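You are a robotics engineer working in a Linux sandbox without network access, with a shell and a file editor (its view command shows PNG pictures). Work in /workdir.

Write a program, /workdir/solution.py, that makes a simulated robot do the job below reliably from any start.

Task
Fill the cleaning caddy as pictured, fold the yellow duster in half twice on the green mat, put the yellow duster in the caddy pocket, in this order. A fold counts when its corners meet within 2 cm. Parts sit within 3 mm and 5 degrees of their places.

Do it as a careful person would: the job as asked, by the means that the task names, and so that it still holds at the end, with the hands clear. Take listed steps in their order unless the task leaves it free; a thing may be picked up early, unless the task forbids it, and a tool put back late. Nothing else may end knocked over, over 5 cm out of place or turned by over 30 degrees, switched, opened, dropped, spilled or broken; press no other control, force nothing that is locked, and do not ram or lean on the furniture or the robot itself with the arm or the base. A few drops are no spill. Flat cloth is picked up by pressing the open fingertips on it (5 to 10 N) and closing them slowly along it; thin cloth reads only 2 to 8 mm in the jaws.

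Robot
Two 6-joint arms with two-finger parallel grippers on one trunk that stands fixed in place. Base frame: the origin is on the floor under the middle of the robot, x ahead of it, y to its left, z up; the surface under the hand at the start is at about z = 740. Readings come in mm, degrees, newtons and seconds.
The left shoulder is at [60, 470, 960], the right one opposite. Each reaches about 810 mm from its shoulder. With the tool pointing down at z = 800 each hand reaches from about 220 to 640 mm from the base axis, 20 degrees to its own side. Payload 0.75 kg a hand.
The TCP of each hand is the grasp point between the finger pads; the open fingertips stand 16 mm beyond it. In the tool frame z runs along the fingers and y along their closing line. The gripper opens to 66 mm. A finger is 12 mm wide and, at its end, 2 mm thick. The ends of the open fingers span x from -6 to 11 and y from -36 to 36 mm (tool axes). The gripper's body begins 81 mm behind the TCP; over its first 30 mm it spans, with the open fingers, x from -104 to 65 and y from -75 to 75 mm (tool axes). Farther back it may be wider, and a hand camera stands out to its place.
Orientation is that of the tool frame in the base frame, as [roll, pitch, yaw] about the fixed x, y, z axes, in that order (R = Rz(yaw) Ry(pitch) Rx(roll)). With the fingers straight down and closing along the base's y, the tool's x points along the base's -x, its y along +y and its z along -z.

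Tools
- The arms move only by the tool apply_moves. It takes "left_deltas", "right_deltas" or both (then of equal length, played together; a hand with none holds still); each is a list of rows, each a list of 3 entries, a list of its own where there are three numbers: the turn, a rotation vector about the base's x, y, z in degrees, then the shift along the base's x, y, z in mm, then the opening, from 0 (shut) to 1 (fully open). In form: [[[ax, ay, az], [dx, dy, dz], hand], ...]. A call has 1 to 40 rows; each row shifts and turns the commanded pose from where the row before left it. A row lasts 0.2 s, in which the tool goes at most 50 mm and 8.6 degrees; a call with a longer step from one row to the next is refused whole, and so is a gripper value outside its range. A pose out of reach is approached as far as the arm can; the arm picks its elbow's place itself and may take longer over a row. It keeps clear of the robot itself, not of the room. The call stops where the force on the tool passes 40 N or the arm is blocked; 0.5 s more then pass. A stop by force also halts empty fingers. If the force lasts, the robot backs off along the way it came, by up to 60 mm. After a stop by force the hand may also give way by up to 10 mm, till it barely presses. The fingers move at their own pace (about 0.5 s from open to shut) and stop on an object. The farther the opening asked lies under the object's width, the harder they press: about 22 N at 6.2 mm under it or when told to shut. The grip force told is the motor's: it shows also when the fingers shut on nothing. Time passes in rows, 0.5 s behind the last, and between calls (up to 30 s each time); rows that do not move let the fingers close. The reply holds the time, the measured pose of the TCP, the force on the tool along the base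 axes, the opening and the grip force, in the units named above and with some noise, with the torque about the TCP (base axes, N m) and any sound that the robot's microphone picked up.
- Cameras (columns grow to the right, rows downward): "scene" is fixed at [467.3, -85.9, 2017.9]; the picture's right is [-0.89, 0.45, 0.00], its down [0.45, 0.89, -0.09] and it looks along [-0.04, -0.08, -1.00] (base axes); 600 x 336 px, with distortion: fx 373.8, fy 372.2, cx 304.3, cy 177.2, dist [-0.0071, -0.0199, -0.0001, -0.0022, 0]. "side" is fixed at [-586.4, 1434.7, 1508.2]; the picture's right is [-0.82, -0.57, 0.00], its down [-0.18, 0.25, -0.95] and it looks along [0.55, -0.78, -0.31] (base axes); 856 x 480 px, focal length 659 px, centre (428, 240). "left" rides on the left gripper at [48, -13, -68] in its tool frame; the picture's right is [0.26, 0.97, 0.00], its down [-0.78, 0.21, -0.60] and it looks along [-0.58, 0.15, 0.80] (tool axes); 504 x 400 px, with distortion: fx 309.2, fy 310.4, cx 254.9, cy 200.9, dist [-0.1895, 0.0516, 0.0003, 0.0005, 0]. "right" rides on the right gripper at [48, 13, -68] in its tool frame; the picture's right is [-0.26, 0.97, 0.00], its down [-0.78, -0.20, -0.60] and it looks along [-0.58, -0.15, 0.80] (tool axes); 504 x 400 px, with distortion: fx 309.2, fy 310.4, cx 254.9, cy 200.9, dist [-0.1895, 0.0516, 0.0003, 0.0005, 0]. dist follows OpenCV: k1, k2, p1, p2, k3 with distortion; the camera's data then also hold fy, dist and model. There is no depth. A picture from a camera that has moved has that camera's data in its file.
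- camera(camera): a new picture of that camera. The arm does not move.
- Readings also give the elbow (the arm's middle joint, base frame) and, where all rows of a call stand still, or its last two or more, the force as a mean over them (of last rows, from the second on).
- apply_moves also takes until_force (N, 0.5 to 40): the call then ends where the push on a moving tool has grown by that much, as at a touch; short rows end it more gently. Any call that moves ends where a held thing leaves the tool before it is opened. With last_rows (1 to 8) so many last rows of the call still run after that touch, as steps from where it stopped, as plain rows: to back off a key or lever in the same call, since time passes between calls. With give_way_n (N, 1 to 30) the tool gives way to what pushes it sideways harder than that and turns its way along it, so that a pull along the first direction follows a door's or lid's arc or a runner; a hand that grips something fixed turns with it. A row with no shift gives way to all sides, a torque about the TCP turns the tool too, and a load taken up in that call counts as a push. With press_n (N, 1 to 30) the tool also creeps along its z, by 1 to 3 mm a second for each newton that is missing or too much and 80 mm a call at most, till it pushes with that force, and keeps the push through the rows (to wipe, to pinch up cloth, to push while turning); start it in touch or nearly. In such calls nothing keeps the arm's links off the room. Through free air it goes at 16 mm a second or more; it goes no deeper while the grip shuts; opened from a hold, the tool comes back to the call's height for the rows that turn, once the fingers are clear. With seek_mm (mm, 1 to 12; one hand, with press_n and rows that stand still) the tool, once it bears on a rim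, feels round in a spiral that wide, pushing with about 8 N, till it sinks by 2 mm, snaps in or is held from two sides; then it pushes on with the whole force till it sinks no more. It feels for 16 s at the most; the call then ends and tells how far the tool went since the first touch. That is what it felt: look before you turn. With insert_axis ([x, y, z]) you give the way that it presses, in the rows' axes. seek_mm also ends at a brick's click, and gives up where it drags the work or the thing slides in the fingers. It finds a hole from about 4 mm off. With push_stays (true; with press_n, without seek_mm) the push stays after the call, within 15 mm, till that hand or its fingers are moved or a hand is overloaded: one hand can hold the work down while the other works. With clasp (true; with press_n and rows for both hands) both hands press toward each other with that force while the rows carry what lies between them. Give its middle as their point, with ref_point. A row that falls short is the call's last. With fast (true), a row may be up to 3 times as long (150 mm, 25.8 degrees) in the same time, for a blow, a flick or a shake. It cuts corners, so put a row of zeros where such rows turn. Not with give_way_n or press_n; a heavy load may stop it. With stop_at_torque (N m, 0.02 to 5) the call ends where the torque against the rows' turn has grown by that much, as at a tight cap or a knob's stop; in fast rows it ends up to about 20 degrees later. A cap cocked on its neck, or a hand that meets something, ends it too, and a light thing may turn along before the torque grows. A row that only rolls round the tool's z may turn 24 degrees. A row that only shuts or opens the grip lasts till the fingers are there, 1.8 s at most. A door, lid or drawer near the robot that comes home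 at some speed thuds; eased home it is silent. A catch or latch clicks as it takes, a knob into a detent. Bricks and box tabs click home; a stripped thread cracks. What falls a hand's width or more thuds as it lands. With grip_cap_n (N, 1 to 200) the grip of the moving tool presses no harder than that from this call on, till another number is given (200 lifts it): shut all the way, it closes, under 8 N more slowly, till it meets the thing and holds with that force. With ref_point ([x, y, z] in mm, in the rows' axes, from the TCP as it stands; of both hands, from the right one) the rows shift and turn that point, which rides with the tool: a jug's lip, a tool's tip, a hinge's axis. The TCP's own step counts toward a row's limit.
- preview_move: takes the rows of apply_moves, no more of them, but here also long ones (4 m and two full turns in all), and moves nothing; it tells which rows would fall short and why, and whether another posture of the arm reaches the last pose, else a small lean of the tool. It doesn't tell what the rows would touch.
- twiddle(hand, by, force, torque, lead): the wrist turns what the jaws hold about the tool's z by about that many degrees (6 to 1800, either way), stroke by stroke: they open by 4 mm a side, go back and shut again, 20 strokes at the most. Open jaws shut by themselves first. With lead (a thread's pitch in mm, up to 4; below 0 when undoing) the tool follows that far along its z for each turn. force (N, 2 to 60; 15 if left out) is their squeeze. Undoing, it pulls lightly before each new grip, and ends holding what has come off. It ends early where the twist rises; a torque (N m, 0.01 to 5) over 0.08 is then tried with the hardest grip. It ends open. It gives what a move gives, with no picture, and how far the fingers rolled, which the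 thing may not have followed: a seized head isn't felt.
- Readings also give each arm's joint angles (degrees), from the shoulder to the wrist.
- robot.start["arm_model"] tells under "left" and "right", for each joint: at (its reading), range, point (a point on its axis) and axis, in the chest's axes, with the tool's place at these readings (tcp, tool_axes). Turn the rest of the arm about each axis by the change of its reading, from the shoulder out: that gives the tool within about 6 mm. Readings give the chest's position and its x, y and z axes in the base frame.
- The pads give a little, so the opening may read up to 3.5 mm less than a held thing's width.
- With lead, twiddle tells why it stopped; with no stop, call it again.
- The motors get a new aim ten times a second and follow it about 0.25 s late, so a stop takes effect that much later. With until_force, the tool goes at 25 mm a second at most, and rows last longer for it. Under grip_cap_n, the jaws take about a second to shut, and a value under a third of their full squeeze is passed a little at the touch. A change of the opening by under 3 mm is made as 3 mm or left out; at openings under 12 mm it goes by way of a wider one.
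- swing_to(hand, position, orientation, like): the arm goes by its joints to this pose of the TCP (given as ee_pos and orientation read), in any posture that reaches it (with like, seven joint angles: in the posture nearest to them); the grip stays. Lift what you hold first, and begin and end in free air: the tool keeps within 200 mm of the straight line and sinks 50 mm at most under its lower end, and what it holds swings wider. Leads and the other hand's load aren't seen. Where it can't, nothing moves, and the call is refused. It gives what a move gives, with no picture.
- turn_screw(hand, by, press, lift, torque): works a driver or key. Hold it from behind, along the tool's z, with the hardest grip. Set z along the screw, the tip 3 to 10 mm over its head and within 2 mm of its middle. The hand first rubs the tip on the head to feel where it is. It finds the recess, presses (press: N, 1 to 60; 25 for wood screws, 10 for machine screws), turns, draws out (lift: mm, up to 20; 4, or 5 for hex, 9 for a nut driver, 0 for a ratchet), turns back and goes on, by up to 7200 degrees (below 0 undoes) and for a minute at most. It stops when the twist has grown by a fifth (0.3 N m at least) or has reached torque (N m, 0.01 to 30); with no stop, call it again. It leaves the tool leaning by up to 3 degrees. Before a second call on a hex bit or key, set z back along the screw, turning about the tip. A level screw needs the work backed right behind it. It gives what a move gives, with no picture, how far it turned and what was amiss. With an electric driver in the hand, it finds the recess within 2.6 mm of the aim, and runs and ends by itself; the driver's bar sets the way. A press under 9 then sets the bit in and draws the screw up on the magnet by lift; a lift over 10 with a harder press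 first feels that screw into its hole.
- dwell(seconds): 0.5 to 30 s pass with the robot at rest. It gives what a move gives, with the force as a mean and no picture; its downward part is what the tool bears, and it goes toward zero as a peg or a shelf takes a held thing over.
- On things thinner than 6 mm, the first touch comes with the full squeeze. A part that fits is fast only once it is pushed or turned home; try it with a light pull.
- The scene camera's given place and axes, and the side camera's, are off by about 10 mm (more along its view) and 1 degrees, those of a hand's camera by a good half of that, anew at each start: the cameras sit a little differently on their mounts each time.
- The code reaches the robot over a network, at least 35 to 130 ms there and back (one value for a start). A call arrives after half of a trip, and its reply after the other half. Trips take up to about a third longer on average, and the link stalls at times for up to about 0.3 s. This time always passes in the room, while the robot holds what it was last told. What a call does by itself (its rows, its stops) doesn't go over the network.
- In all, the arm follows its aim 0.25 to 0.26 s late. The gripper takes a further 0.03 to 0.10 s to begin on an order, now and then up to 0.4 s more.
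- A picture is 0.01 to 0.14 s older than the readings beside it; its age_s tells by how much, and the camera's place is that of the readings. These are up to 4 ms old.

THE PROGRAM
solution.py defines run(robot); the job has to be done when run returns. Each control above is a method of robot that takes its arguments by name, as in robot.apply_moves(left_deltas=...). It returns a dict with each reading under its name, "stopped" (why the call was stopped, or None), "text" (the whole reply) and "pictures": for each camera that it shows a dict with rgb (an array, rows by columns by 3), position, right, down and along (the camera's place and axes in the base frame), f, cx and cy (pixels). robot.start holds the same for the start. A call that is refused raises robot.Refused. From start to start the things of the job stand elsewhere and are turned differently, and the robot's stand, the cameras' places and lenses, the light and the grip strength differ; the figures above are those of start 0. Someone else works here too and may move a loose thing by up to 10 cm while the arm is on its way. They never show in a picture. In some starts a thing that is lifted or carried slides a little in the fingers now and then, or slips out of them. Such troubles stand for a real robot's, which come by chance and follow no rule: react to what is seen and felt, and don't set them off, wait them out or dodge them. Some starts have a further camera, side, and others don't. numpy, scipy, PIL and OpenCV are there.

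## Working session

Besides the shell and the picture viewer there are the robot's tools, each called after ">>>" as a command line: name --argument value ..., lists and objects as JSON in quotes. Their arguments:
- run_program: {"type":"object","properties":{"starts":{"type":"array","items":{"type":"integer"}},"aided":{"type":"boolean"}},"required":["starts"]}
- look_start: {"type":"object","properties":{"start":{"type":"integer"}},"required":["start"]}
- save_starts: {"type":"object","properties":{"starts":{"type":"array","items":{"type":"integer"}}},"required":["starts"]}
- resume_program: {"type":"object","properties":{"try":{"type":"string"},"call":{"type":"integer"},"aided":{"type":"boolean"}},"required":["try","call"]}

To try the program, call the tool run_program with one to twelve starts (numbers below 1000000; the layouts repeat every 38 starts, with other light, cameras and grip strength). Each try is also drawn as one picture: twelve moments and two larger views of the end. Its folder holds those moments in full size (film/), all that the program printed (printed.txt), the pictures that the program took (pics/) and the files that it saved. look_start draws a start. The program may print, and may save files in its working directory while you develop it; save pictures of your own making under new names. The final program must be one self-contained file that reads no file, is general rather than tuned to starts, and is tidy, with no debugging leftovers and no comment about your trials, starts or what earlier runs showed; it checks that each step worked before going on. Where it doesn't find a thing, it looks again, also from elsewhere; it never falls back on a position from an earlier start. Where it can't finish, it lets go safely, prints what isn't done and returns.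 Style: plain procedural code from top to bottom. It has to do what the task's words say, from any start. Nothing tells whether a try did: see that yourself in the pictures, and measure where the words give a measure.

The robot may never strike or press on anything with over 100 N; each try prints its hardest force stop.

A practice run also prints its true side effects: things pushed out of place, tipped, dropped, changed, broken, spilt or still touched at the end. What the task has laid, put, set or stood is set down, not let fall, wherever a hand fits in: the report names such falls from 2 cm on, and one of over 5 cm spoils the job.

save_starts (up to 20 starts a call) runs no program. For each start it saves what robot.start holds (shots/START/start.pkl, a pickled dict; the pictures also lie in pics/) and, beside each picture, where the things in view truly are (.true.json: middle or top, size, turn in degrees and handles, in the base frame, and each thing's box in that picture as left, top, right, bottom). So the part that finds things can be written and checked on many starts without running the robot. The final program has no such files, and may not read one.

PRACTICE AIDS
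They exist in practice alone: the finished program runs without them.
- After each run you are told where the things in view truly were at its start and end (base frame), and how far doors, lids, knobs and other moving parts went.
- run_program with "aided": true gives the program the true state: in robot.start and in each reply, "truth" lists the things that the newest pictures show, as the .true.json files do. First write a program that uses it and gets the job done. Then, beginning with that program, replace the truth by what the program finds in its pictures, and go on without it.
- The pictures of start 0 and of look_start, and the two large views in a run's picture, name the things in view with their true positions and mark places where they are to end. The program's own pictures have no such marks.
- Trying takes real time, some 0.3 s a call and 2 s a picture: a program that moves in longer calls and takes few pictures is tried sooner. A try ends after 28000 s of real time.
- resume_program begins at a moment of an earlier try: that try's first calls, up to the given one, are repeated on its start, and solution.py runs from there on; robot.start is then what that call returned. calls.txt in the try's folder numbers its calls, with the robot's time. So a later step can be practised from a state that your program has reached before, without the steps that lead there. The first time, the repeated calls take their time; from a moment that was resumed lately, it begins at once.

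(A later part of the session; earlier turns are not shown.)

```bash
cd /workdir && ls && wc -l src/*.py && cat build.sh && cat src/p9_cloth.py
```

```text
__pycache__
an2.py
b1.py
b2.py
b3.py
b4.py
build.sh
cad.py
cadgeo.pkl
dev.py
e0.py
e1.py
e10.py
e11.py
e12.py
e13.py
e14.py
e15.py
e16.py
e17.py
e18.py
e19.py
e2.py
e20.py
e21.py
e22.py
e23.py
e24.py
e25.py
e26.py
e3.py
e30.py
e31.py
e32.py
e33.py
e34.py
e35.py
e36.py
e4.py
e5.py
e6.py
e7.py
e8.py
e9.py
ed.py
errfit.py
head.py
kin.py
mkhold.py
mont.py
pics
plot.py
poses0.pkl
poses41.pkl
poses49.pkl
poses66.pkl
poses97.pkl
runs
sheet.py
shots
solution.py
src
src_bak_ctx10
src_bak_ctx6
src_bak_ctx7
src_bak_ctx8
src_bak_ctx9
start0
t1.py
t_31.py
t_ap.py
t_b.py
t_bias.py
t_bl.py
t_bx.py
t_c.py
t_c2.py
t_cad.py
t_cad2.py
t_cal.py
t_cal2.py
t_ck.py
t_cl.py
t_col.py
t_col2.py
t_ctl.py
t_d.py
t_dr.py
t_drift.py
t_dry.py
t_ds.py
t_e.py
t_el.py
t_ev.py
t_f.py
t_far.py
t_fe.py
t_fs.py
t_g.py
t_hand.py
t_hold.py
t_hv.py
t_in.py
t_k.py
t_l.sh
t_lead.py
t_leaf.py
t_lip.py
t_ls.py
t_m.py
t_model.py
t_mv.py
t_new.py
t_off.py
t_p3.py
t_part.py
t_pk.py
t_pl2.py
t_pl3.py
t_pl4.py
t_plan.py
t_prof.py
t_prof2.py
t_prof3.py
t_q.py
t_r.py
t_r1s.py
t_r2.py
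t_r2s.py
t_r3.py
t_r3s.py
t_reach.py
t_rl.py
t_room.py
t_s.py
t_sd.py
t_set.py
t_sp.py
t_tip.py
t_top.py
t_tr.py
t_two.py
t_two2.py
t_u.py
t_u2.py
t_v.py
t_v2.py
t_x.py
t_z.py
v
vis.py
x_cloth.py
   373 src/p1_base.py
   131 src/p2_calib.py
   138 src/p3_room.py
   269 src/p4_parts.py
    81 src/p5_caddy.py
   123 src/p6_plan.py
   212 src/p7_find.py
   372 src/p8_handle.py
   373 src/p9_cloth.py
   158 src/x_log.py
  2230 total
#!/bin/bash
# build.sh eN.py : experiment build;  build.sh : final build
cd /workdir
if [ -n "$1" ]; then cat src/p*.py src/x_log.py "$@" > solution.py; else cat src/p*.py > solution.py; fi
python3 -m py_compile solution.py && wc -l solution.py


# ---------------------------------------------------------------- handling the duster

JOINT_GIVE = np.array([.45, .28, .2, .2, .1, .2])  # degrees for each N m
PRESS, PINCH_GAP, SLACK = 6.5, 41., 4.
DUSTER_HALF = 141.
CFG = {'inset': 15, 'lift': 145, 'slack2': 0, 'leans1': (45, 25), 'leans2': (50, 25), 'bite': 41, 'lat': 4, 'wiggle': [], 'b1': 0, 's1': 0, 'tn': 0, 'tf': 0, 'h': 42, 'end': 25,  # DEV
       'drape': ((196, 150, 0, 15), (176, 120, 0, 15), (112, 104, .2, 20), (52, 60, .8, 30), (12, 14, 1, 30), (0, 11, 1, 30))}  # DEV
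# The folded duster: how far from its open corner it is held, the opening for that, and how far it then hangs down.
CORNER_BITE, CORNER_GAP, HANGING = 41., 51., 154.


def cloth_in_view(bot):
    """A level grid of points over the table, and at which of them the scene camera sees the duster's yellow."""
    grid, view = ground((150, -750), (900, 400), 1., MAT_TOP + 3), look(bot, 'scene')
    rgb = sample(view['rgb'], project(view, grid))
    red, blue = ratios(rgb)
    yellow = (red > .97) & (blue < .47) & (rgb[..., 0] > 60)
    yellow &= rgb[..., 0] - rgb[..., 2] > .42 * np.percentile(np.r_[rgb[yellow, 0], 0], 70)
    mask = cv2.morphologyEx(np.uint8(yellow), cv2.MORPH_OPEN, np.ones((3, 3)))
    return grid, cv2.morphologyEx(mask, cv2.MORPH_CLOSE, np.ones((15, 15)))


def corners_of(outline):
    """The near left, near right, far right and far left corners of an outline."""
    angle = wrap(cv2.minAreaRect(np.float32(outline[:, :2]))[2], 90)
    reaches = [outline @ rot_z(angle + diagonal)[:, 0] for diagonal in (135, 225, 315, 45)]
    return np.array([outline[reach > reach.max() - 1.5].mean(0) for reach in reaches])


def see_duster(bot):
    """Note the duster's outline, corners and size, and the directions away from the robot and to the left along its edges."""
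    park(bot, HANDS, obstacles(bot))
    grid, mask = cloth_in_view(bot)
    contour = max(cv2.findContours(mask, cv2.RETR_EXTERNAL, cv2.CHAIN_APPROX_NONE)[0], key=cv2.contourArea, default=[])
    if len(contour) < 200:
        raise Trouble('the duster cannot be found')
    outline = grid[contour[:, 0, 1], contour[:, 0, 0]]
    corners = corners_of(outline)
    left = unit(corners[0] - corners[1] + corners[3] - corners[2])
    bot['duster'] = {'mask': mask, 'outline': outline, 'corners': corners, 'left': left, 'away': np.cross(left, UP),
                     'sides': norm(corners - np.roll(corners, 1, 0)), 'area': cv2.contourArea(contour)}
    say('seen', bot['duster']['sides'].round().astype(int), '%.3f' % (bot['duster']['area'] / 282 ** 2))  # DEV
    return bot['duster']


def fingertip(R):
    """The middle between the fingertips' lowest points, in the tool frame."""
    return np.multiply.outer(2.5 + 6 * np.clip(-4 * R[..., 2, 0], -1, 1), [1, 0, 0]) + [0, 0, 16]


def pose_at(station):
    """The tool's pose at a station: the fingertips' point, the heading along which they close, the lean that way, tilt and roll."""
    towards, lean, tilt, roll = station.T[3:]
    R = rot_z(towards) @ rot_y(lean) @ tool_frame(-90, tilt, roll)
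    return station[..., :3] - np.einsum('...ij,...j', R, fingertip(R)), R


def courses(hand, ways, upright):
    """Costs and stations, cheapest first, of taking a hand through these (point, heading, lean, leeway).

    Each course has one roll and one tilt; so many first stations stay upright."""
    holds = np.array([(tilt, roll) for roll in (0, 180) for tilt in range(-54, 55, 3)])
    total, stations, rolls = np.abs(holds[:, 0]) / 10, [], []
    for k, (point, towards, lean, leeway) in enumerate(ways):
        changes = np.arange(-leeway, leeway + 1, 5)
        options = np.array([[(*point, towards, lean + change, tilt * (k >= upright), roll) for change in changes]
                            for tilt, roll in holds])
        q = inverse(hand, *pose_at(options.reshape(-1, 7))).reshape(len(holds), -1, 6)
        room = np.minimum(q - JOINT_LOW, JOINT_HIGH - q).min(-1)
        costs = np.abs(changes) / 15 + 20 / np.maximum(room, 1) + (q[..., 5] / 120) ** 2 + (q[..., 3] / 70) ** 2
        costs[room < 3] = np.inf
        best = np.arange(len(holds)), costs.argmin(1)
        total += costs[best] / len(ways)
        stations.append(options[best])
        rolls.append(q[best][:, 5])
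    total[np.abs(np.diff(rolls, axis=0)).max(0) > 150] = np.inf
    return [(total[i], np.array(stations)[:, i]) for i in np.argsort(total) if total[i] < np.inf]


def room_between(left, right):
    """How far apart the two hands stay at their stations."""
    left, right = ([p + np.concatenate([finger_points(40), BODY[hand]]) @ R.T for p, R in zip(*pose_at(stations))]
                   for hand, stations in zip(HANDS, (left, right)))
    return min(cKDTree(a).query(b)[0].min() for a, b in zip(left, right))


def plan_stations(bot, ways, gap, upright=0):
    """The cost of taking one or both hands along their ways, clear of things and of each other, and the stations for it."""
    solids, options = obstacles(bot), {hand: courses(hand, ways[hand], upright) for hand in ways}

    @cache
    def tightness(hand, i):
        poses = enumerate(zip(*pose_at(options[hand][i][1])))
        free = min(clearance(hand, p + 12 * UP, R, 15 if k else gap, solids) for k, (p, R) in poses)
        return 10 / free if free > 3 else np.inf

    best = (np.inf, None)
    for choice in sorted(product(*(range(len(found)) for found in options.values())),
                         key=lambda choice: sum(options[hand][i][0] for hand, i in zip(ways, choice))):
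        total = sum(options[hand][i][0] for hand, i in zip(ways, choice))
        if total >= best[0]:
            break
        plan = {hand: options[hand][i][1] for hand, i in zip(ways, choice)}
        total += sum(tightness(hand, i) for hand, i in zip(ways, choice))
        if len(plan) == 2 and total < best[0]:
            room = room_between(plan['left'], plan['right'])
            total += max(0, 60 - room) / 15 if room > 25 else np.inf
        if total < best[0]:
            best = (total, plan)
    return best


def lead(bot, plan, part=slice(None), pace=8.):
    """Lead one or both hands, in step, along a rounded line through a part of their stations; after a stop, go on once."""
    stations = np.stack([plan[hand][part] for hand in plan], 1)
    for _ in range(3):
        cuts = np.stack([.75 * stations[:-1] + .25 * stations[1:], .25 * stations[:-1] + .75 * stations[1:]], 1)
        stations = np.concatenate([stations[:1], *cuts, stations[-1:]])
    lengths = np.r_[0, np.cumsum(norm(np.diff(stations[..., :4], axis=0)).max(1))]
    along = np.r_[steps(int(lengths[-1] / pace) + 1), 1, 1] * lengths[-1]
    paths = {hand: inverse(hand, *pose_at(np.array([np.interp(along, lengths, column) for column in stations[:, i].T]).T))
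             for i, hand in enumerate(plan)}
    try:
        follow(bot, paths)
    except Trouble as trouble:
        say('lead stopped', trouble)  # DEV
        if min(bot[hand]['gap'] for hand in plan) < 1:
            raise
        reached = np.argmin(sum(norm(paths[hand] - joints(bot, hand)) for hand in plan))
        follow(bot, {hand: paths[hand][reached:] for hand in plan})


def pressing_aim(bot, hand, p, R, force):
    """The command with which a hand at this pose bears straight down with a force."""
    q = reading_for(hand, p, R, bot[hand]['errors'])
    heights = [compose(forward(hand, q + step), (fingertip(R), R))[0][2] for step in np.vstack([np.eye(6), np.zeros(6)]) / 100]
    torques = force * np.degrees(heights[6] - np.array(heights[:6])) / 10
    leads = friction_leads(q)
    return q + np.where(np.arange(6) == 1, leads[1], leads.mean(0)) + JOINT_GIVE * torques


def hover(bot, plan, gap):
    """Bring the open fingertips just over their first stations, and check that the duster has stayed in its place."""
    tools = {hand: pose_at(plan[hand][0]) for hand in plan}
    for hand, (p, R) in tools.items():
        travel(bot, hand, raised(hand, p, R, p[2] + 40), obstacles(bot), gap=gap)
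    follow(bot, {hand: line(hand, pose(bot, hand), (p + 5 * UP, R), 8) for hand, (p, R) in tools.items()})
    stray = np.sum(cloth_in_view(bot)[1] > cv2.dilate(bot['duster']['mask'], np.ones((13, 13))))
    say('stray', stray)  # DEV
    if stray > 500:
        raise Trouble('the duster is not where it was')


def pinch(bot, plan, openings, drift=np.zeros(7)):
    """Press the fingertips on the cloth at their first stations and close them by steps, while these change by a drift."""
    for hand in plan:
        p, R = pose_at(plan[hand][0])
        settle(bot, hand, p + 5 * UP, R, 1.5)
    gap, openings = openings[0], np.r_[[openings[0]] * 5, openings, [0] * 4]
    forces = PRESS * np.r_[0, .3, .6, [1] * (len(openings) - 5), .4, 0]
    for _ in range(4):
        aims = {hand: [pressing_aim(bot, hand, *pose_at(plan[hand][0] + drift * (1 - opening / gap)), force)
                       for opening, force in zip(openings, forces)] for hand in plan}
        try:
            play(bot, aims, {hand: openings / FULL_OPENING for hand in plan})
            break
        except Trouble as trouble:
            say('pinch stopped', trouble)  # DEV
            if 'left the tool' not in str(trouble):
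                raise
        openings = np.minimum(openings, min(bot[hand]['gap'] for hand in plan))
    say('gaps', *[bot[h]['gap'] for h in plan])  # DEV
    for hand in plan:
        plan[hand][0] += drift


def check_pinch(bot, hand, layers):
    """A pleat of each layer adds to the opening."""
    if not .2 + 1.1 * layers < bot[hand]['gap'] < 12:
        raise Trouble(f'the {hand} hand has not got hold of the duster')


def draping(end, towards, leans):
    """The ways of a hand that trails hanging cloth along a heading and lays it down, till it is over a point."""
    return [(end - rot_z(towards)[:, 0] * back + up * UP, towards, leans[0] + (leans[1] - leans[0]) * share, leeway)
            for back, up, share, leeway in CFG['drape']]


def release(bot, hands, away):
    follow(bot, {hand: [joints(bot, hand)] * 2 for hand in hands}, {hand: [.25, .4] for hand in hands})
    poses = {hand: pose(bot, hand) for hand in hands}
    follow(bot, {hand: line(hand, (p, R), raised(hand, p + 15 * away, R, p[2] + 70), 8) for hand, (p, R) in poses.items()})


def edge_point(outline, near, inward, inset):
    """The point so far inside an outline, on the line through a point near its edge."""
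    beside = outline[np.abs((outline - near) @ np.cross(UP, inward)) < 6]
    return near + inward * (np.min((beside - near) @ inward) + inset)


def plan_halving(bot, points, across, crease, towards, slack, leans):
    """Stations for lifting the duster at two points till it hangs doubled, and laying it down with its crease at a place."""
    middle = (points['left'] + points['right']) / 2
    reins = {hand: at_height(p - middle, 0) - slack / 2 * unit(p - middle) for hand, p in points.items()}
    lifted = middle + CFG['lift'] * UP
    for shift, swing in ((0, 0), (-20, 0), (20, 15), (-20, -15)):
        laying = draping(crease + [shift, 0, 0], towards + swing, leans)
        turning = [(lifted + (laying[0][0] - lifted) * share, across + (towards + swing - across) * share, 0, 30)
                   for share in (0, .25, .5, .75)]
        ways = {hand: [(p, across, 0, 0)] + [(point + rot_z(ahead - across) @ reins[hand], ahead, *leaning)
                                             for point, ahead, *leaning in turning + laying] for hand, p in points.items()}
        cost, plan = plan_stations(bot, ways, PINCH_GAP)
        if plan:
            say('plan %.1f room %.0f' % (cost, room_between(plan['left'], plan['right'])), *[plan[h][-1, 5:] for h in HANDS], *[plan[h][:, 4].astype(int) for h in HANDS])  # DEV
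            return plan
    raise DeadEnd('the duster lies out of the reach of both hands')


def halve(bot, plan, layers):
    pinch(bot, plan, np.linspace(PINCH_GAP, 14, 8))
    for hand in HANDS:
        check_pinch(bot, hand, layers[hand])
    lead(bot, plan, slice(6), 9)
    lead(bot, plan, slice(5, None), 7)
    release(bot, HANDS, rot_z(plan['left'][-1, 3])[:, 0])


def fold_once(bot, duster):
    """Fold the duster so that its far half, whose edge bulges, lies underneath and shows as a lip."""
    middle, (x, y, _) = at_height(duster['corners'].mean(0), CLOTH_TOP), bot['mat']
    points = {hand: middle - SENSE[hand] * duster['left'] * (DUSTER_HALF - 9) + duster['away'] * (CFG['b1'] - SENSE[hand] * CFG['s1']) for hand in HANDS}
    crease = np.array([max(430, x - 40), max(-125, np.clip(-80, y - 45, y + 29)), MAT_TOP])
    plan = plan_halving(bot, points, heading(duster['away']), crease, -5, SLACK, CFG['leans1'])
    hover(bot, plan, PINCH_GAP)
    halve(bot, plan, {'left': 1, 'right': 1})
    say('R1', fold_report(bot))  # DEV


def fold_again(bot, duster):
    """Fold the doubled duster: one hand pinches both layers at the lip, the other one the top layer near the crease."""
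    away, (x, y, _) = duster['away'], bot['mat']
    lip = at_height(edge_point(duster['outline'], duster['corners'][:2].mean(0), away, 12), MAT_TOP + 2)
    points = {'left': lip, 'right': at_height(edge_point(duster['outline'], lip, -away, 30), MAT_TOP + 4)}
    points = {hand: points[hand] + duster['left'] * t for hand, t in zip(HANDS, (CFG['tn'], CFG['tf']))}
    crease = np.array([max(410, x - 25), np.clip(-100, y - 65, y + 110), MAT_TOP])
    plan = plan_halving(bot, points, heading(duster['left']), crease, 20, CFG['slack2'], CFG['leans2'])
    hover(bot, plan, PINCH_GAP)
    # The top layer's edge shows as a dark line; the fingertips have to come down just short of it.
    view, strip = look(bot, 'left'), ground((-6, -12), (11, 13), .5, 0)
    green = sample(view['rgb'][..., 1], project(view, lip + strip @ rot_z(heading(away)).T))
    short = strip[green.mean(1).argmin(), 0, 0] - 3
    say('edge', short)  # DEV
    plan['left'][:, :3] -= short * rot_z(plan['left'][:, 3])[..., 1]
    halve(bot, plan, {'left': 2, 'right': 1})


def over_parts(bot, point):
    """A point, raised till the folded duster that hangs from it is clear of the parts."""
    tops = [p + R[:, 2] * height_of(PARTS[name]) for name, (p, R) in bot['parts'].items()]
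    return at_height(point, max([point[2]] + [top[2] + HANGING + 25 - norm((top - point)[:2]) for top in tops]))


def plan_pocketing(bot, held, outward, lean):
    """Stations for pinching the folded duster's open corner, carrying it hanging and laying it along the pocket's diagonal."""
    pocket, across, best = bot['caddy'][0] + bot['caddy'][1] @ POCKET, heading(outward), (np.inf, None)
    lifted = held - outward * 90 + (HANGING + 20) * UP
    lifting = [(held + outward * (CFG['bite'] + 10) / 2, across, lean, 0), (held - outward * 25 + 70 * UP, across, 0, 30),
               (lifted, across, 0, 30)]
    for askew in (0, -12, 12):
        for diagonal in (45, 135, 225, 315):
            towards = heading(bot['caddy'][1][:, 0]) + diagonal + askew
            swing, along = wrap(towards - across), rot_z(towards)[:, 0]
            laying = [(pocket + along * (ahead - (CFG['bite'] - 41) * (ahead > 0)) + (up - (CFG['bite'] - 41) * (ahead < 0)) * UP, across + swing, slant, 35) for ahead, up, slant in
                      ((-102, 209, 0), (-100, 174, 0), (-93, 142, .4 * CFG['end']), (-40, 120, .6 * CFG['end']), (23, max(65, CFG['h'] + 15), .8 * CFG['end']), (50 - CFG['h'] / 3, 7 + CFG['h'], CFG['end']), (60 - CFG['h'] / 3, CFG['h'], CFG['end']))]
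            carrying = [(over_parts(bot, lifted + (laying[0][0] - lifted) * share), across + swing * share, 0, 35)
                        for share in (.2, .4, .6, .8)]
            cost, plan = plan_stations(bot, {'right': lifting + carrying + laying}, CORNER_GAP, 2)
            best = min(best, (cost + abs(swing) / 90, plan), key=lambda option: option[0])
        if best[1]:
            return best[1]
    raise DeadEnd('the pocket is out of reach')


def drop_corner(bot, outward):
    """Open the right hand so that its outer finger leaves the pleated corner room to unfold."""
    p, R = pose(bot, 'right')
    follow(bot, {'right': [inverse('right', p + outward * aside, R) for aside in (15, 25, 25)]}, {'right': [1]})
    look(bot, 'right')  # DEV
    move(bot, 'right', *raised('right', p + outward * 25, R, p[2] + 70), 8)


def put_in_pocket(bot, duster):
    """Carry the folded duster by all four corners, so that they stay together."""
    outward = unit(duster['left'] - duster['away'])
    reach = duster['outline'] @ outward
    apex = duster['outline'][reach > reach.max() - 12].mean(0) - CFG['lat'] * np.cross(UP, outward)
    held = at_height(apex + outward * (reach.max() - apex @ outward - CFG['bite']), MAT_TOP + 3)
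    plan = plan_pocketing(bot, held, outward, min(5 + 3 * bot['misses'], 14))
    say('plan3', plan['right'][-1, 3:].round())  # DEV
    hover(bot, plan, CFG['bite'] + 10)
    gap, openings = CFG['bite'] + 10, []
    for low, back in CFG['wiggle']:
        openings, gap = np.r_[openings, np.linspace(gap, low, 5), low, back, back], back
    pinch(bot, plan, np.r_[openings, np.linspace(gap, 14, int((gap - 14) / 5) + 1)], np.r_[-outward * (CFG['bite'] + 10) / 2, 0, 7, 0, 0])
    check_pinch(bot, 'right', 2)
    lead(bot, plan, slice(2))
    view = look(bot, 'right')
    under = sample(view['rgb'], project(view, at_height(held, MAT_TOP) + ground((-10, -30), (13, 11), 2., 0) @ rot_z(heading(outward)).T))
    say('under', is_duster(under).sum(), is_mat(under).sum(), (true_corners(bot)[:, 2] - 742).round() if TRUTH else '')  # DEV
    if is_duster(under).mean() > .15:
        bot['misses'] += 1
        lead(bot, {'right': plan['right'][1::-1] + np.r_[6 * UP, 0, 0, 0, 0]})
        drop_corner(bot, outward)
        raise Trouble("the duster's lowest layer was not caught")
    lead(bot, plan, slice(1, 8), 10)
    lead(bot, plan, slice(7, None), 7)
    drop_corner(bot, unit(at_height(plan['right'][-1] - plan['right'][-2], 0)))
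    say('R3', corner_report(bot))  # DEV


def overhang(bot, points):
    """How far the outermost of these points lies beyond the pocket's walls; below 0 if all are inside."""
    p, R = bot['caddy']
    return np.abs((points - p) @ R - POCKET)[..., :2].max() - POCKET_HALF


def free_hands(bot):
    """After a mishap: let go of the duster, and lift the hands."""
    low = [hand for hand in HANDS if norm(pose(bot, hand)[0] - parking_pose(hand)[0]) > 50]
    if low:
        release(bot, low, np.zeros(3))


def advance_duster(bot):
    """Fold the duster or put it away, going by how large it looks; tells if it lies folded in the pocket."""
    duster = see_duster(bot)
    layers = 4 * DUSTER_HALF ** 2 / duster['area']
    say('R', corner_report(bot), 'overhang %.0f' % overhang(bot, duster['outline']))  # DEV
    if overhang(bot, duster['outline'].mean(0)) < 0:
        if layers < 2.7 or overhang(bot, duster['outline']) > 10:
            raise DeadEnd('the duster does not lie neatly in the pocket')
        return True
    TAG[0] = 'yellow duster %d' % (1 if layers < 1.4 else 2 if layers < 2.7 else 3)  # DEV
    (fold_once if layers < 1.4 else fold_again if layers < 2.7 else put_in_pocket)(bot, duster)
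    return False


# ---------------------------------------------------------------- the job

def rest(bot):
    """Leave both hands empty and parked."""
    empty_hands(bot)
    park(bot, HANDS, obstacles(bot) + unexplored(bot))
    return True


def run(robot):
    bot = wake(robot)
    BOT.append(bot)  # DEV
    if not persist(lambda: get_bearings(bot), lambda: None, 3):
        print('Not done: the caddy is not filled, and the duster is neither folded nor put away.')
        return
    fill_caddy(bot)
    missing = [name for name in PARTS if name not in bot['filled']]
    if missing:
        print(f'Not done: the caddy lacks the {", the ".join(missing)}; the duster is neither folded nor put away.')
    elif persist(lambda: advance_duster(bot), lambda: free_hands(bot), 10):
        print('Done: the caddy is filled, and the duster lies folded in its pocket.')
    else:
        print('Not done: the duster does not lie folded in the pocket.')
    persist(lambda: rest(bot), lambda: None, 3)
```

```bash
cd /workdir && cat e36.py && cat src/x_log.py && cat t_l.sh && cat t_c2.py && cat e0.py
```

```text
def experiment(bot):
    LIMIT[0] = 400
    k = STARTS.index(START) % 4
    CFG['s1'], CFG['b1'], CFG['tn'], CFG['tf'], CFG['lat'], CFG['bite'] = [(3, 1.5, -2, -5.5, 0, 36), (0, 2.5, -2, -5.5, -1, 36), (3, 0, 0, -3.5, 1, 38), (0, 0, 0, 0, 6, 41)][k]
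    quick_bearings(bot)
    say('cfg', k)
    persist(lambda: advance_duster(bot), lambda: free_hands(bot), 3)


STARTS = [168, 155, 162, 154, 170, 175, 0, 1, 7, 19, 22, 9]


# ---- development harness (not part of the final program)
import pickle, traceback, time
LOG = []
TRUTH = {}
LIMIT = [1700]
np.set_printoptions(precision=1, suppress=True, linewidth=200)


class Spy:
    def __init__(self, robot):
        self.robot, self.start, self.Refused, self.clock, self.n = robot, robot.start, robot.Refused, 0, 0
        TRUTH.update({t['name']: t for t in robot.start.get('truth', [])})

    def __getattr__(self, name):
        def call(**kw):
            if self.clock > LIMIT[0]:
                raise SystemError('time cap')
            r = getattr(self.robot, name)(**kw)
            self.n += 1
            for t in r.get('truth', []):
                o = TRUTH.get(t['name'])
                if o and 'centre' in t and t['name'] in (*PARTS, 'cleaning caddy', 'yellow duster') and BOT and t['name'] not in TAG[0]:
                    if norm(np.subtract(t['centre'], o['centre'])) > 4:
                        say('!! MOVED', t['name'], o['centre'], t['centre'], t.get('tilt'), 'during', name, TAG[0])
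            TRUTH.update({t['name']: t for t in r.get('truth', [])})
            self.clock = r.get('clock', self.clock)
            e = dict(call=name, n=self.n, kw=kw, reply={k: v for k, v in r.items() if k != 'text'}, clock=self.clock, tag=TAG[0])
            if BOT:
                e['bot'] = {h: {k: np.copy(v) for k, v in BOT[0][h].items() if k in ('aim', 'errors', 'gap', 'lead')} for h in HANDS}
                e['mat'] = BOT[0].get('mat')
                e['state'] = pickle.dumps({k: v for k, v in BOT[0].items() if k not in ('robot', 'ground')})
            LOG.append(e)
            return r
        return call


TAG, BOT, OFFSET = [''], [], [0]
import os
START = int(os.getcwd().split('start')[-1].split('_')[0]) if 'start' in os.getcwd() else -1


def say(*a):
    with open('say.txt', 'a') as f:
        print('[%d %.0fs]' % (BOT[0]['robot'].n, BOT[0]['robot'].clock), *a, file=f)


real_run = run


def run(robot):
    try:
        if 'experiment' in globals():
            BOT.append(wake(Spy(robot)))
            experiment(BOT[0])
        else:
            real_run(Spy(robot))
    except Exception:
        say(traceback.format_exc())
        print(traceback.format_exc()[-100:])
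    finally:
        pickle.dump({k: v for k, v in BOT[0].items() if k != 'robot'}, open('bot.pkl', 'wb'))
        pickle.dump(LOG, open('log.pkl', 'wb'))


def truth_off(bot, name, p):
    if name not in TRUTH or 'green mat' not in TRUTH:
        return ''
    c = at_height(bot['mat'], 0) + rot_z(bot['mat'][2]) @ (np.array(TRUTH[name]['centre'], float) - at_height(TRUTH['green mat']['top'], 0))
    return 'TRUTH %s tilt %s' % (np.round((p - c)[:2], 1), TRUTH[name].get('tilt'))


def truth_of(name):
    t = TRUTH.get(name)
    return t and (t['centre'], t.get('tilt'), 'caddy', TRUTH['cleaning caddy']['centre'])


def load_state(bot, run, call):
    entry = [e for e in pickle.load(open(f'/workdir/runs/{run}/log.pkl', 'rb')) if e['n'] == call][0]
    old = pickle.load(open(f'/workdir/runs/{run}/bot.pkl', 'rb'))
    bot.update(pickle.loads(entry['state']))
    if 'ground' in old:
        bot['ground'] = old['ground']
    note_readings(bot, bot['robot'].start)
    bot['robot'].n = call


def cal_point(bot, c):
    return at_height(bot['mat'], 0) + rot_z(bot['mat'][2]) @ (np.array(c, float) - at_height(TRUTH['green mat']['top'], 0))


def true_corners(bot):
    return np.array([cal_point(bot, c) for c in TRUTH['yellow duster']['own_corners']])


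def quick_bearings(bot):
    """calibration (cached by start number); parts and caddy from the truth"""
    import glob
    bot.update({'leaflet': behind_mat(np.array([400., 0, 0])), 'parts': {}, 'filled': [], 'last seen': {}})
    park(bot, HANDS, unexplored(bot))
    scene = look(bot, 'scene')
    old = [pickle.load(open(f, 'rb')) for f in sorted(glob.glob(f'/workdir/runs/*_start{START}/bot.pkl')) if f.split('/')[3] >= '015']
    old = [o for o in old if 'ground' in o]
    if old:
        for k in ('mat', 'gains', 'scene', 'leaflet', 'ground'):
            bot[k] = old[0][k]
        for h in HANDS:
            bot[h]['errors'] = old[0][h]['errors']
    else:
        bot['mat'] = find_mat([scene])
        bot['leaflet'], views = behind_mat(bot['mat']), []
        TAG[0] = 'mat'
        for hand in HANDS:
            target = at_height(bot['mat'], MAT_TOP) + [-30, -SENSE[hand] * 50, 0]
            for p, R in most_varied(hand, viewpoints(hand, target, (300, 460), unexplored(bot), .75), 10):
                views.append(look_from(bot, hand, p, R, unexplored(bot)))
            park(bot, [hand], unexplored(bot))
        balance_colours(bot, views + [scene])
        calibrate(bot, views, bot['mat'])
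        align_scene_camera(bot, scene)
        find_ground(bot, scene)
        bot['leaflet'] = fit_leaflet(views + [scene], fit_leaflet([scene], behind_mat(bot['mat'])))
    k = TRUTH['cleaning caddy']
    bot['caddy'] = (cal_point(bot, k['centre']) + [0, 0, 13], rot_z(k['yaw'] + bot['mat'][2]))
    bot['parts'] = {n: (at_height(cal_point(bot, TRUTH[n]['centre']), TRUTH[n]['foot_top_z'][0]), rot_z(TRUTH[n]['yaw'] * ('size' in PARTS[n])))
                    for n in PARTS if n in TRUTH}


def tip_of(bot, hand):
    p, R = pose(bot, hand)
    return p + R @ fingertip(R)


def tell(bot, what):
    C = true_corners(bot)
    f = lambda a: '(' + ' '.join('%.0f' % x for x in a) + ')'
    say(what, *[f(c) for c in C], 'top %.0f open %.2f' % (TRUTH['yellow duster']['top_z'], TRUTH['yellow duster']['lies_open']),
        *[h[0] + f(tip_of(bot, h)) + ' g%.1f F%.0f' % (bot[h]['gap'], bot[h]['force'][2]) for h in HANDS if tip_of(bot, h)[2] < 950])


def corner_report(bot):
    if 'yellow duster' not in TRUTH or 'green mat' not in TRUTH:
        return ''
    T = true_corners(bot)
    out = unit(at_height(T.mean(0) - cal_point(bot, TRUTH['yellow duster']['centre']), 0))
    D = (T[[3, 2, 1]] - T[0]) @ rot_z(heading(out) + 45)
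    worst = max(norm(a - b) for a in T for b in T)
    pairs = 'pairs %.0f %.0f' % (norm(T[0] - T[3]), norm(T[1] - T[2]))
    return pairs if worst > 200 else '%s %s z%.0f max %.0f' % (D[:, 0].round().astype(int), -D[:, 1].round().astype(int), T[:, 2].max(), worst)


def fold_report(bot):
    if not TRUTH:
        return ''
    T = true_corners(bot)
    F = rot_z(heading(T[0] - T[1]) - 90)
    return '%s %s' % (((T[3] - T[0]) @ F)[:2].round().astype(int), ((T[2] - T[1]) @ F)[:2].round().astype(int))
#!/bin/bash
# t_l.sh RUN : one line per start
for d in $(ls -d runs/$1_* | sort -t t -k3 -n); do echo "${d#*start}: $(grep -h "cfg\|edge\|under\|\] R \[\|\] R[0-9]\|TROUBLE\|stroke\|Error\|gaps\|stopped" $d/say.txt | cut -d' ' -f3- | uniq | tr -s ' ' | tr '\n' ';')"; done | sed 's/;R \[[^;]*overhang -\?[0-9]\?[0-9];$//' | sed 's/ overhang [0-9-]*//g' | sort -t' ' -k3,3 -s
from dev import *
for s in sys.argv[2:]:
    L=pickle.load(open(f'runs/{sys.argv[1]}_start{s}/log.pkl','rb')); print(s); F=None; last=None
    for e in L:
        if e['tag']=='yellow duster 3':
            D=[t for t in e['reply'].get('truth',[]) if t['name']=='yellow duster']
            if not D: continue
            b=pickle.loads(e['state']); note_readings(b,e['reply']) if 'right_ee_pos' in e['reply'] else 0
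            T=np.array(D[0]['own_corners'],float)
            if F is None: F=rot_z(heading(-b['duster']['away'])); O=at_height(T[0],742)
            X=((T-O)@F*[1,-1,1])[[0,3,2,1]].round().astype(int)
            if last is None or (X!=last).any(): print('  ',e['n'],'tipz %.0f'%tip_of(b,'right')[2],'gap',b['right']['gap'],X.tolist(),D[0].get('top_z'))
            last=X
```

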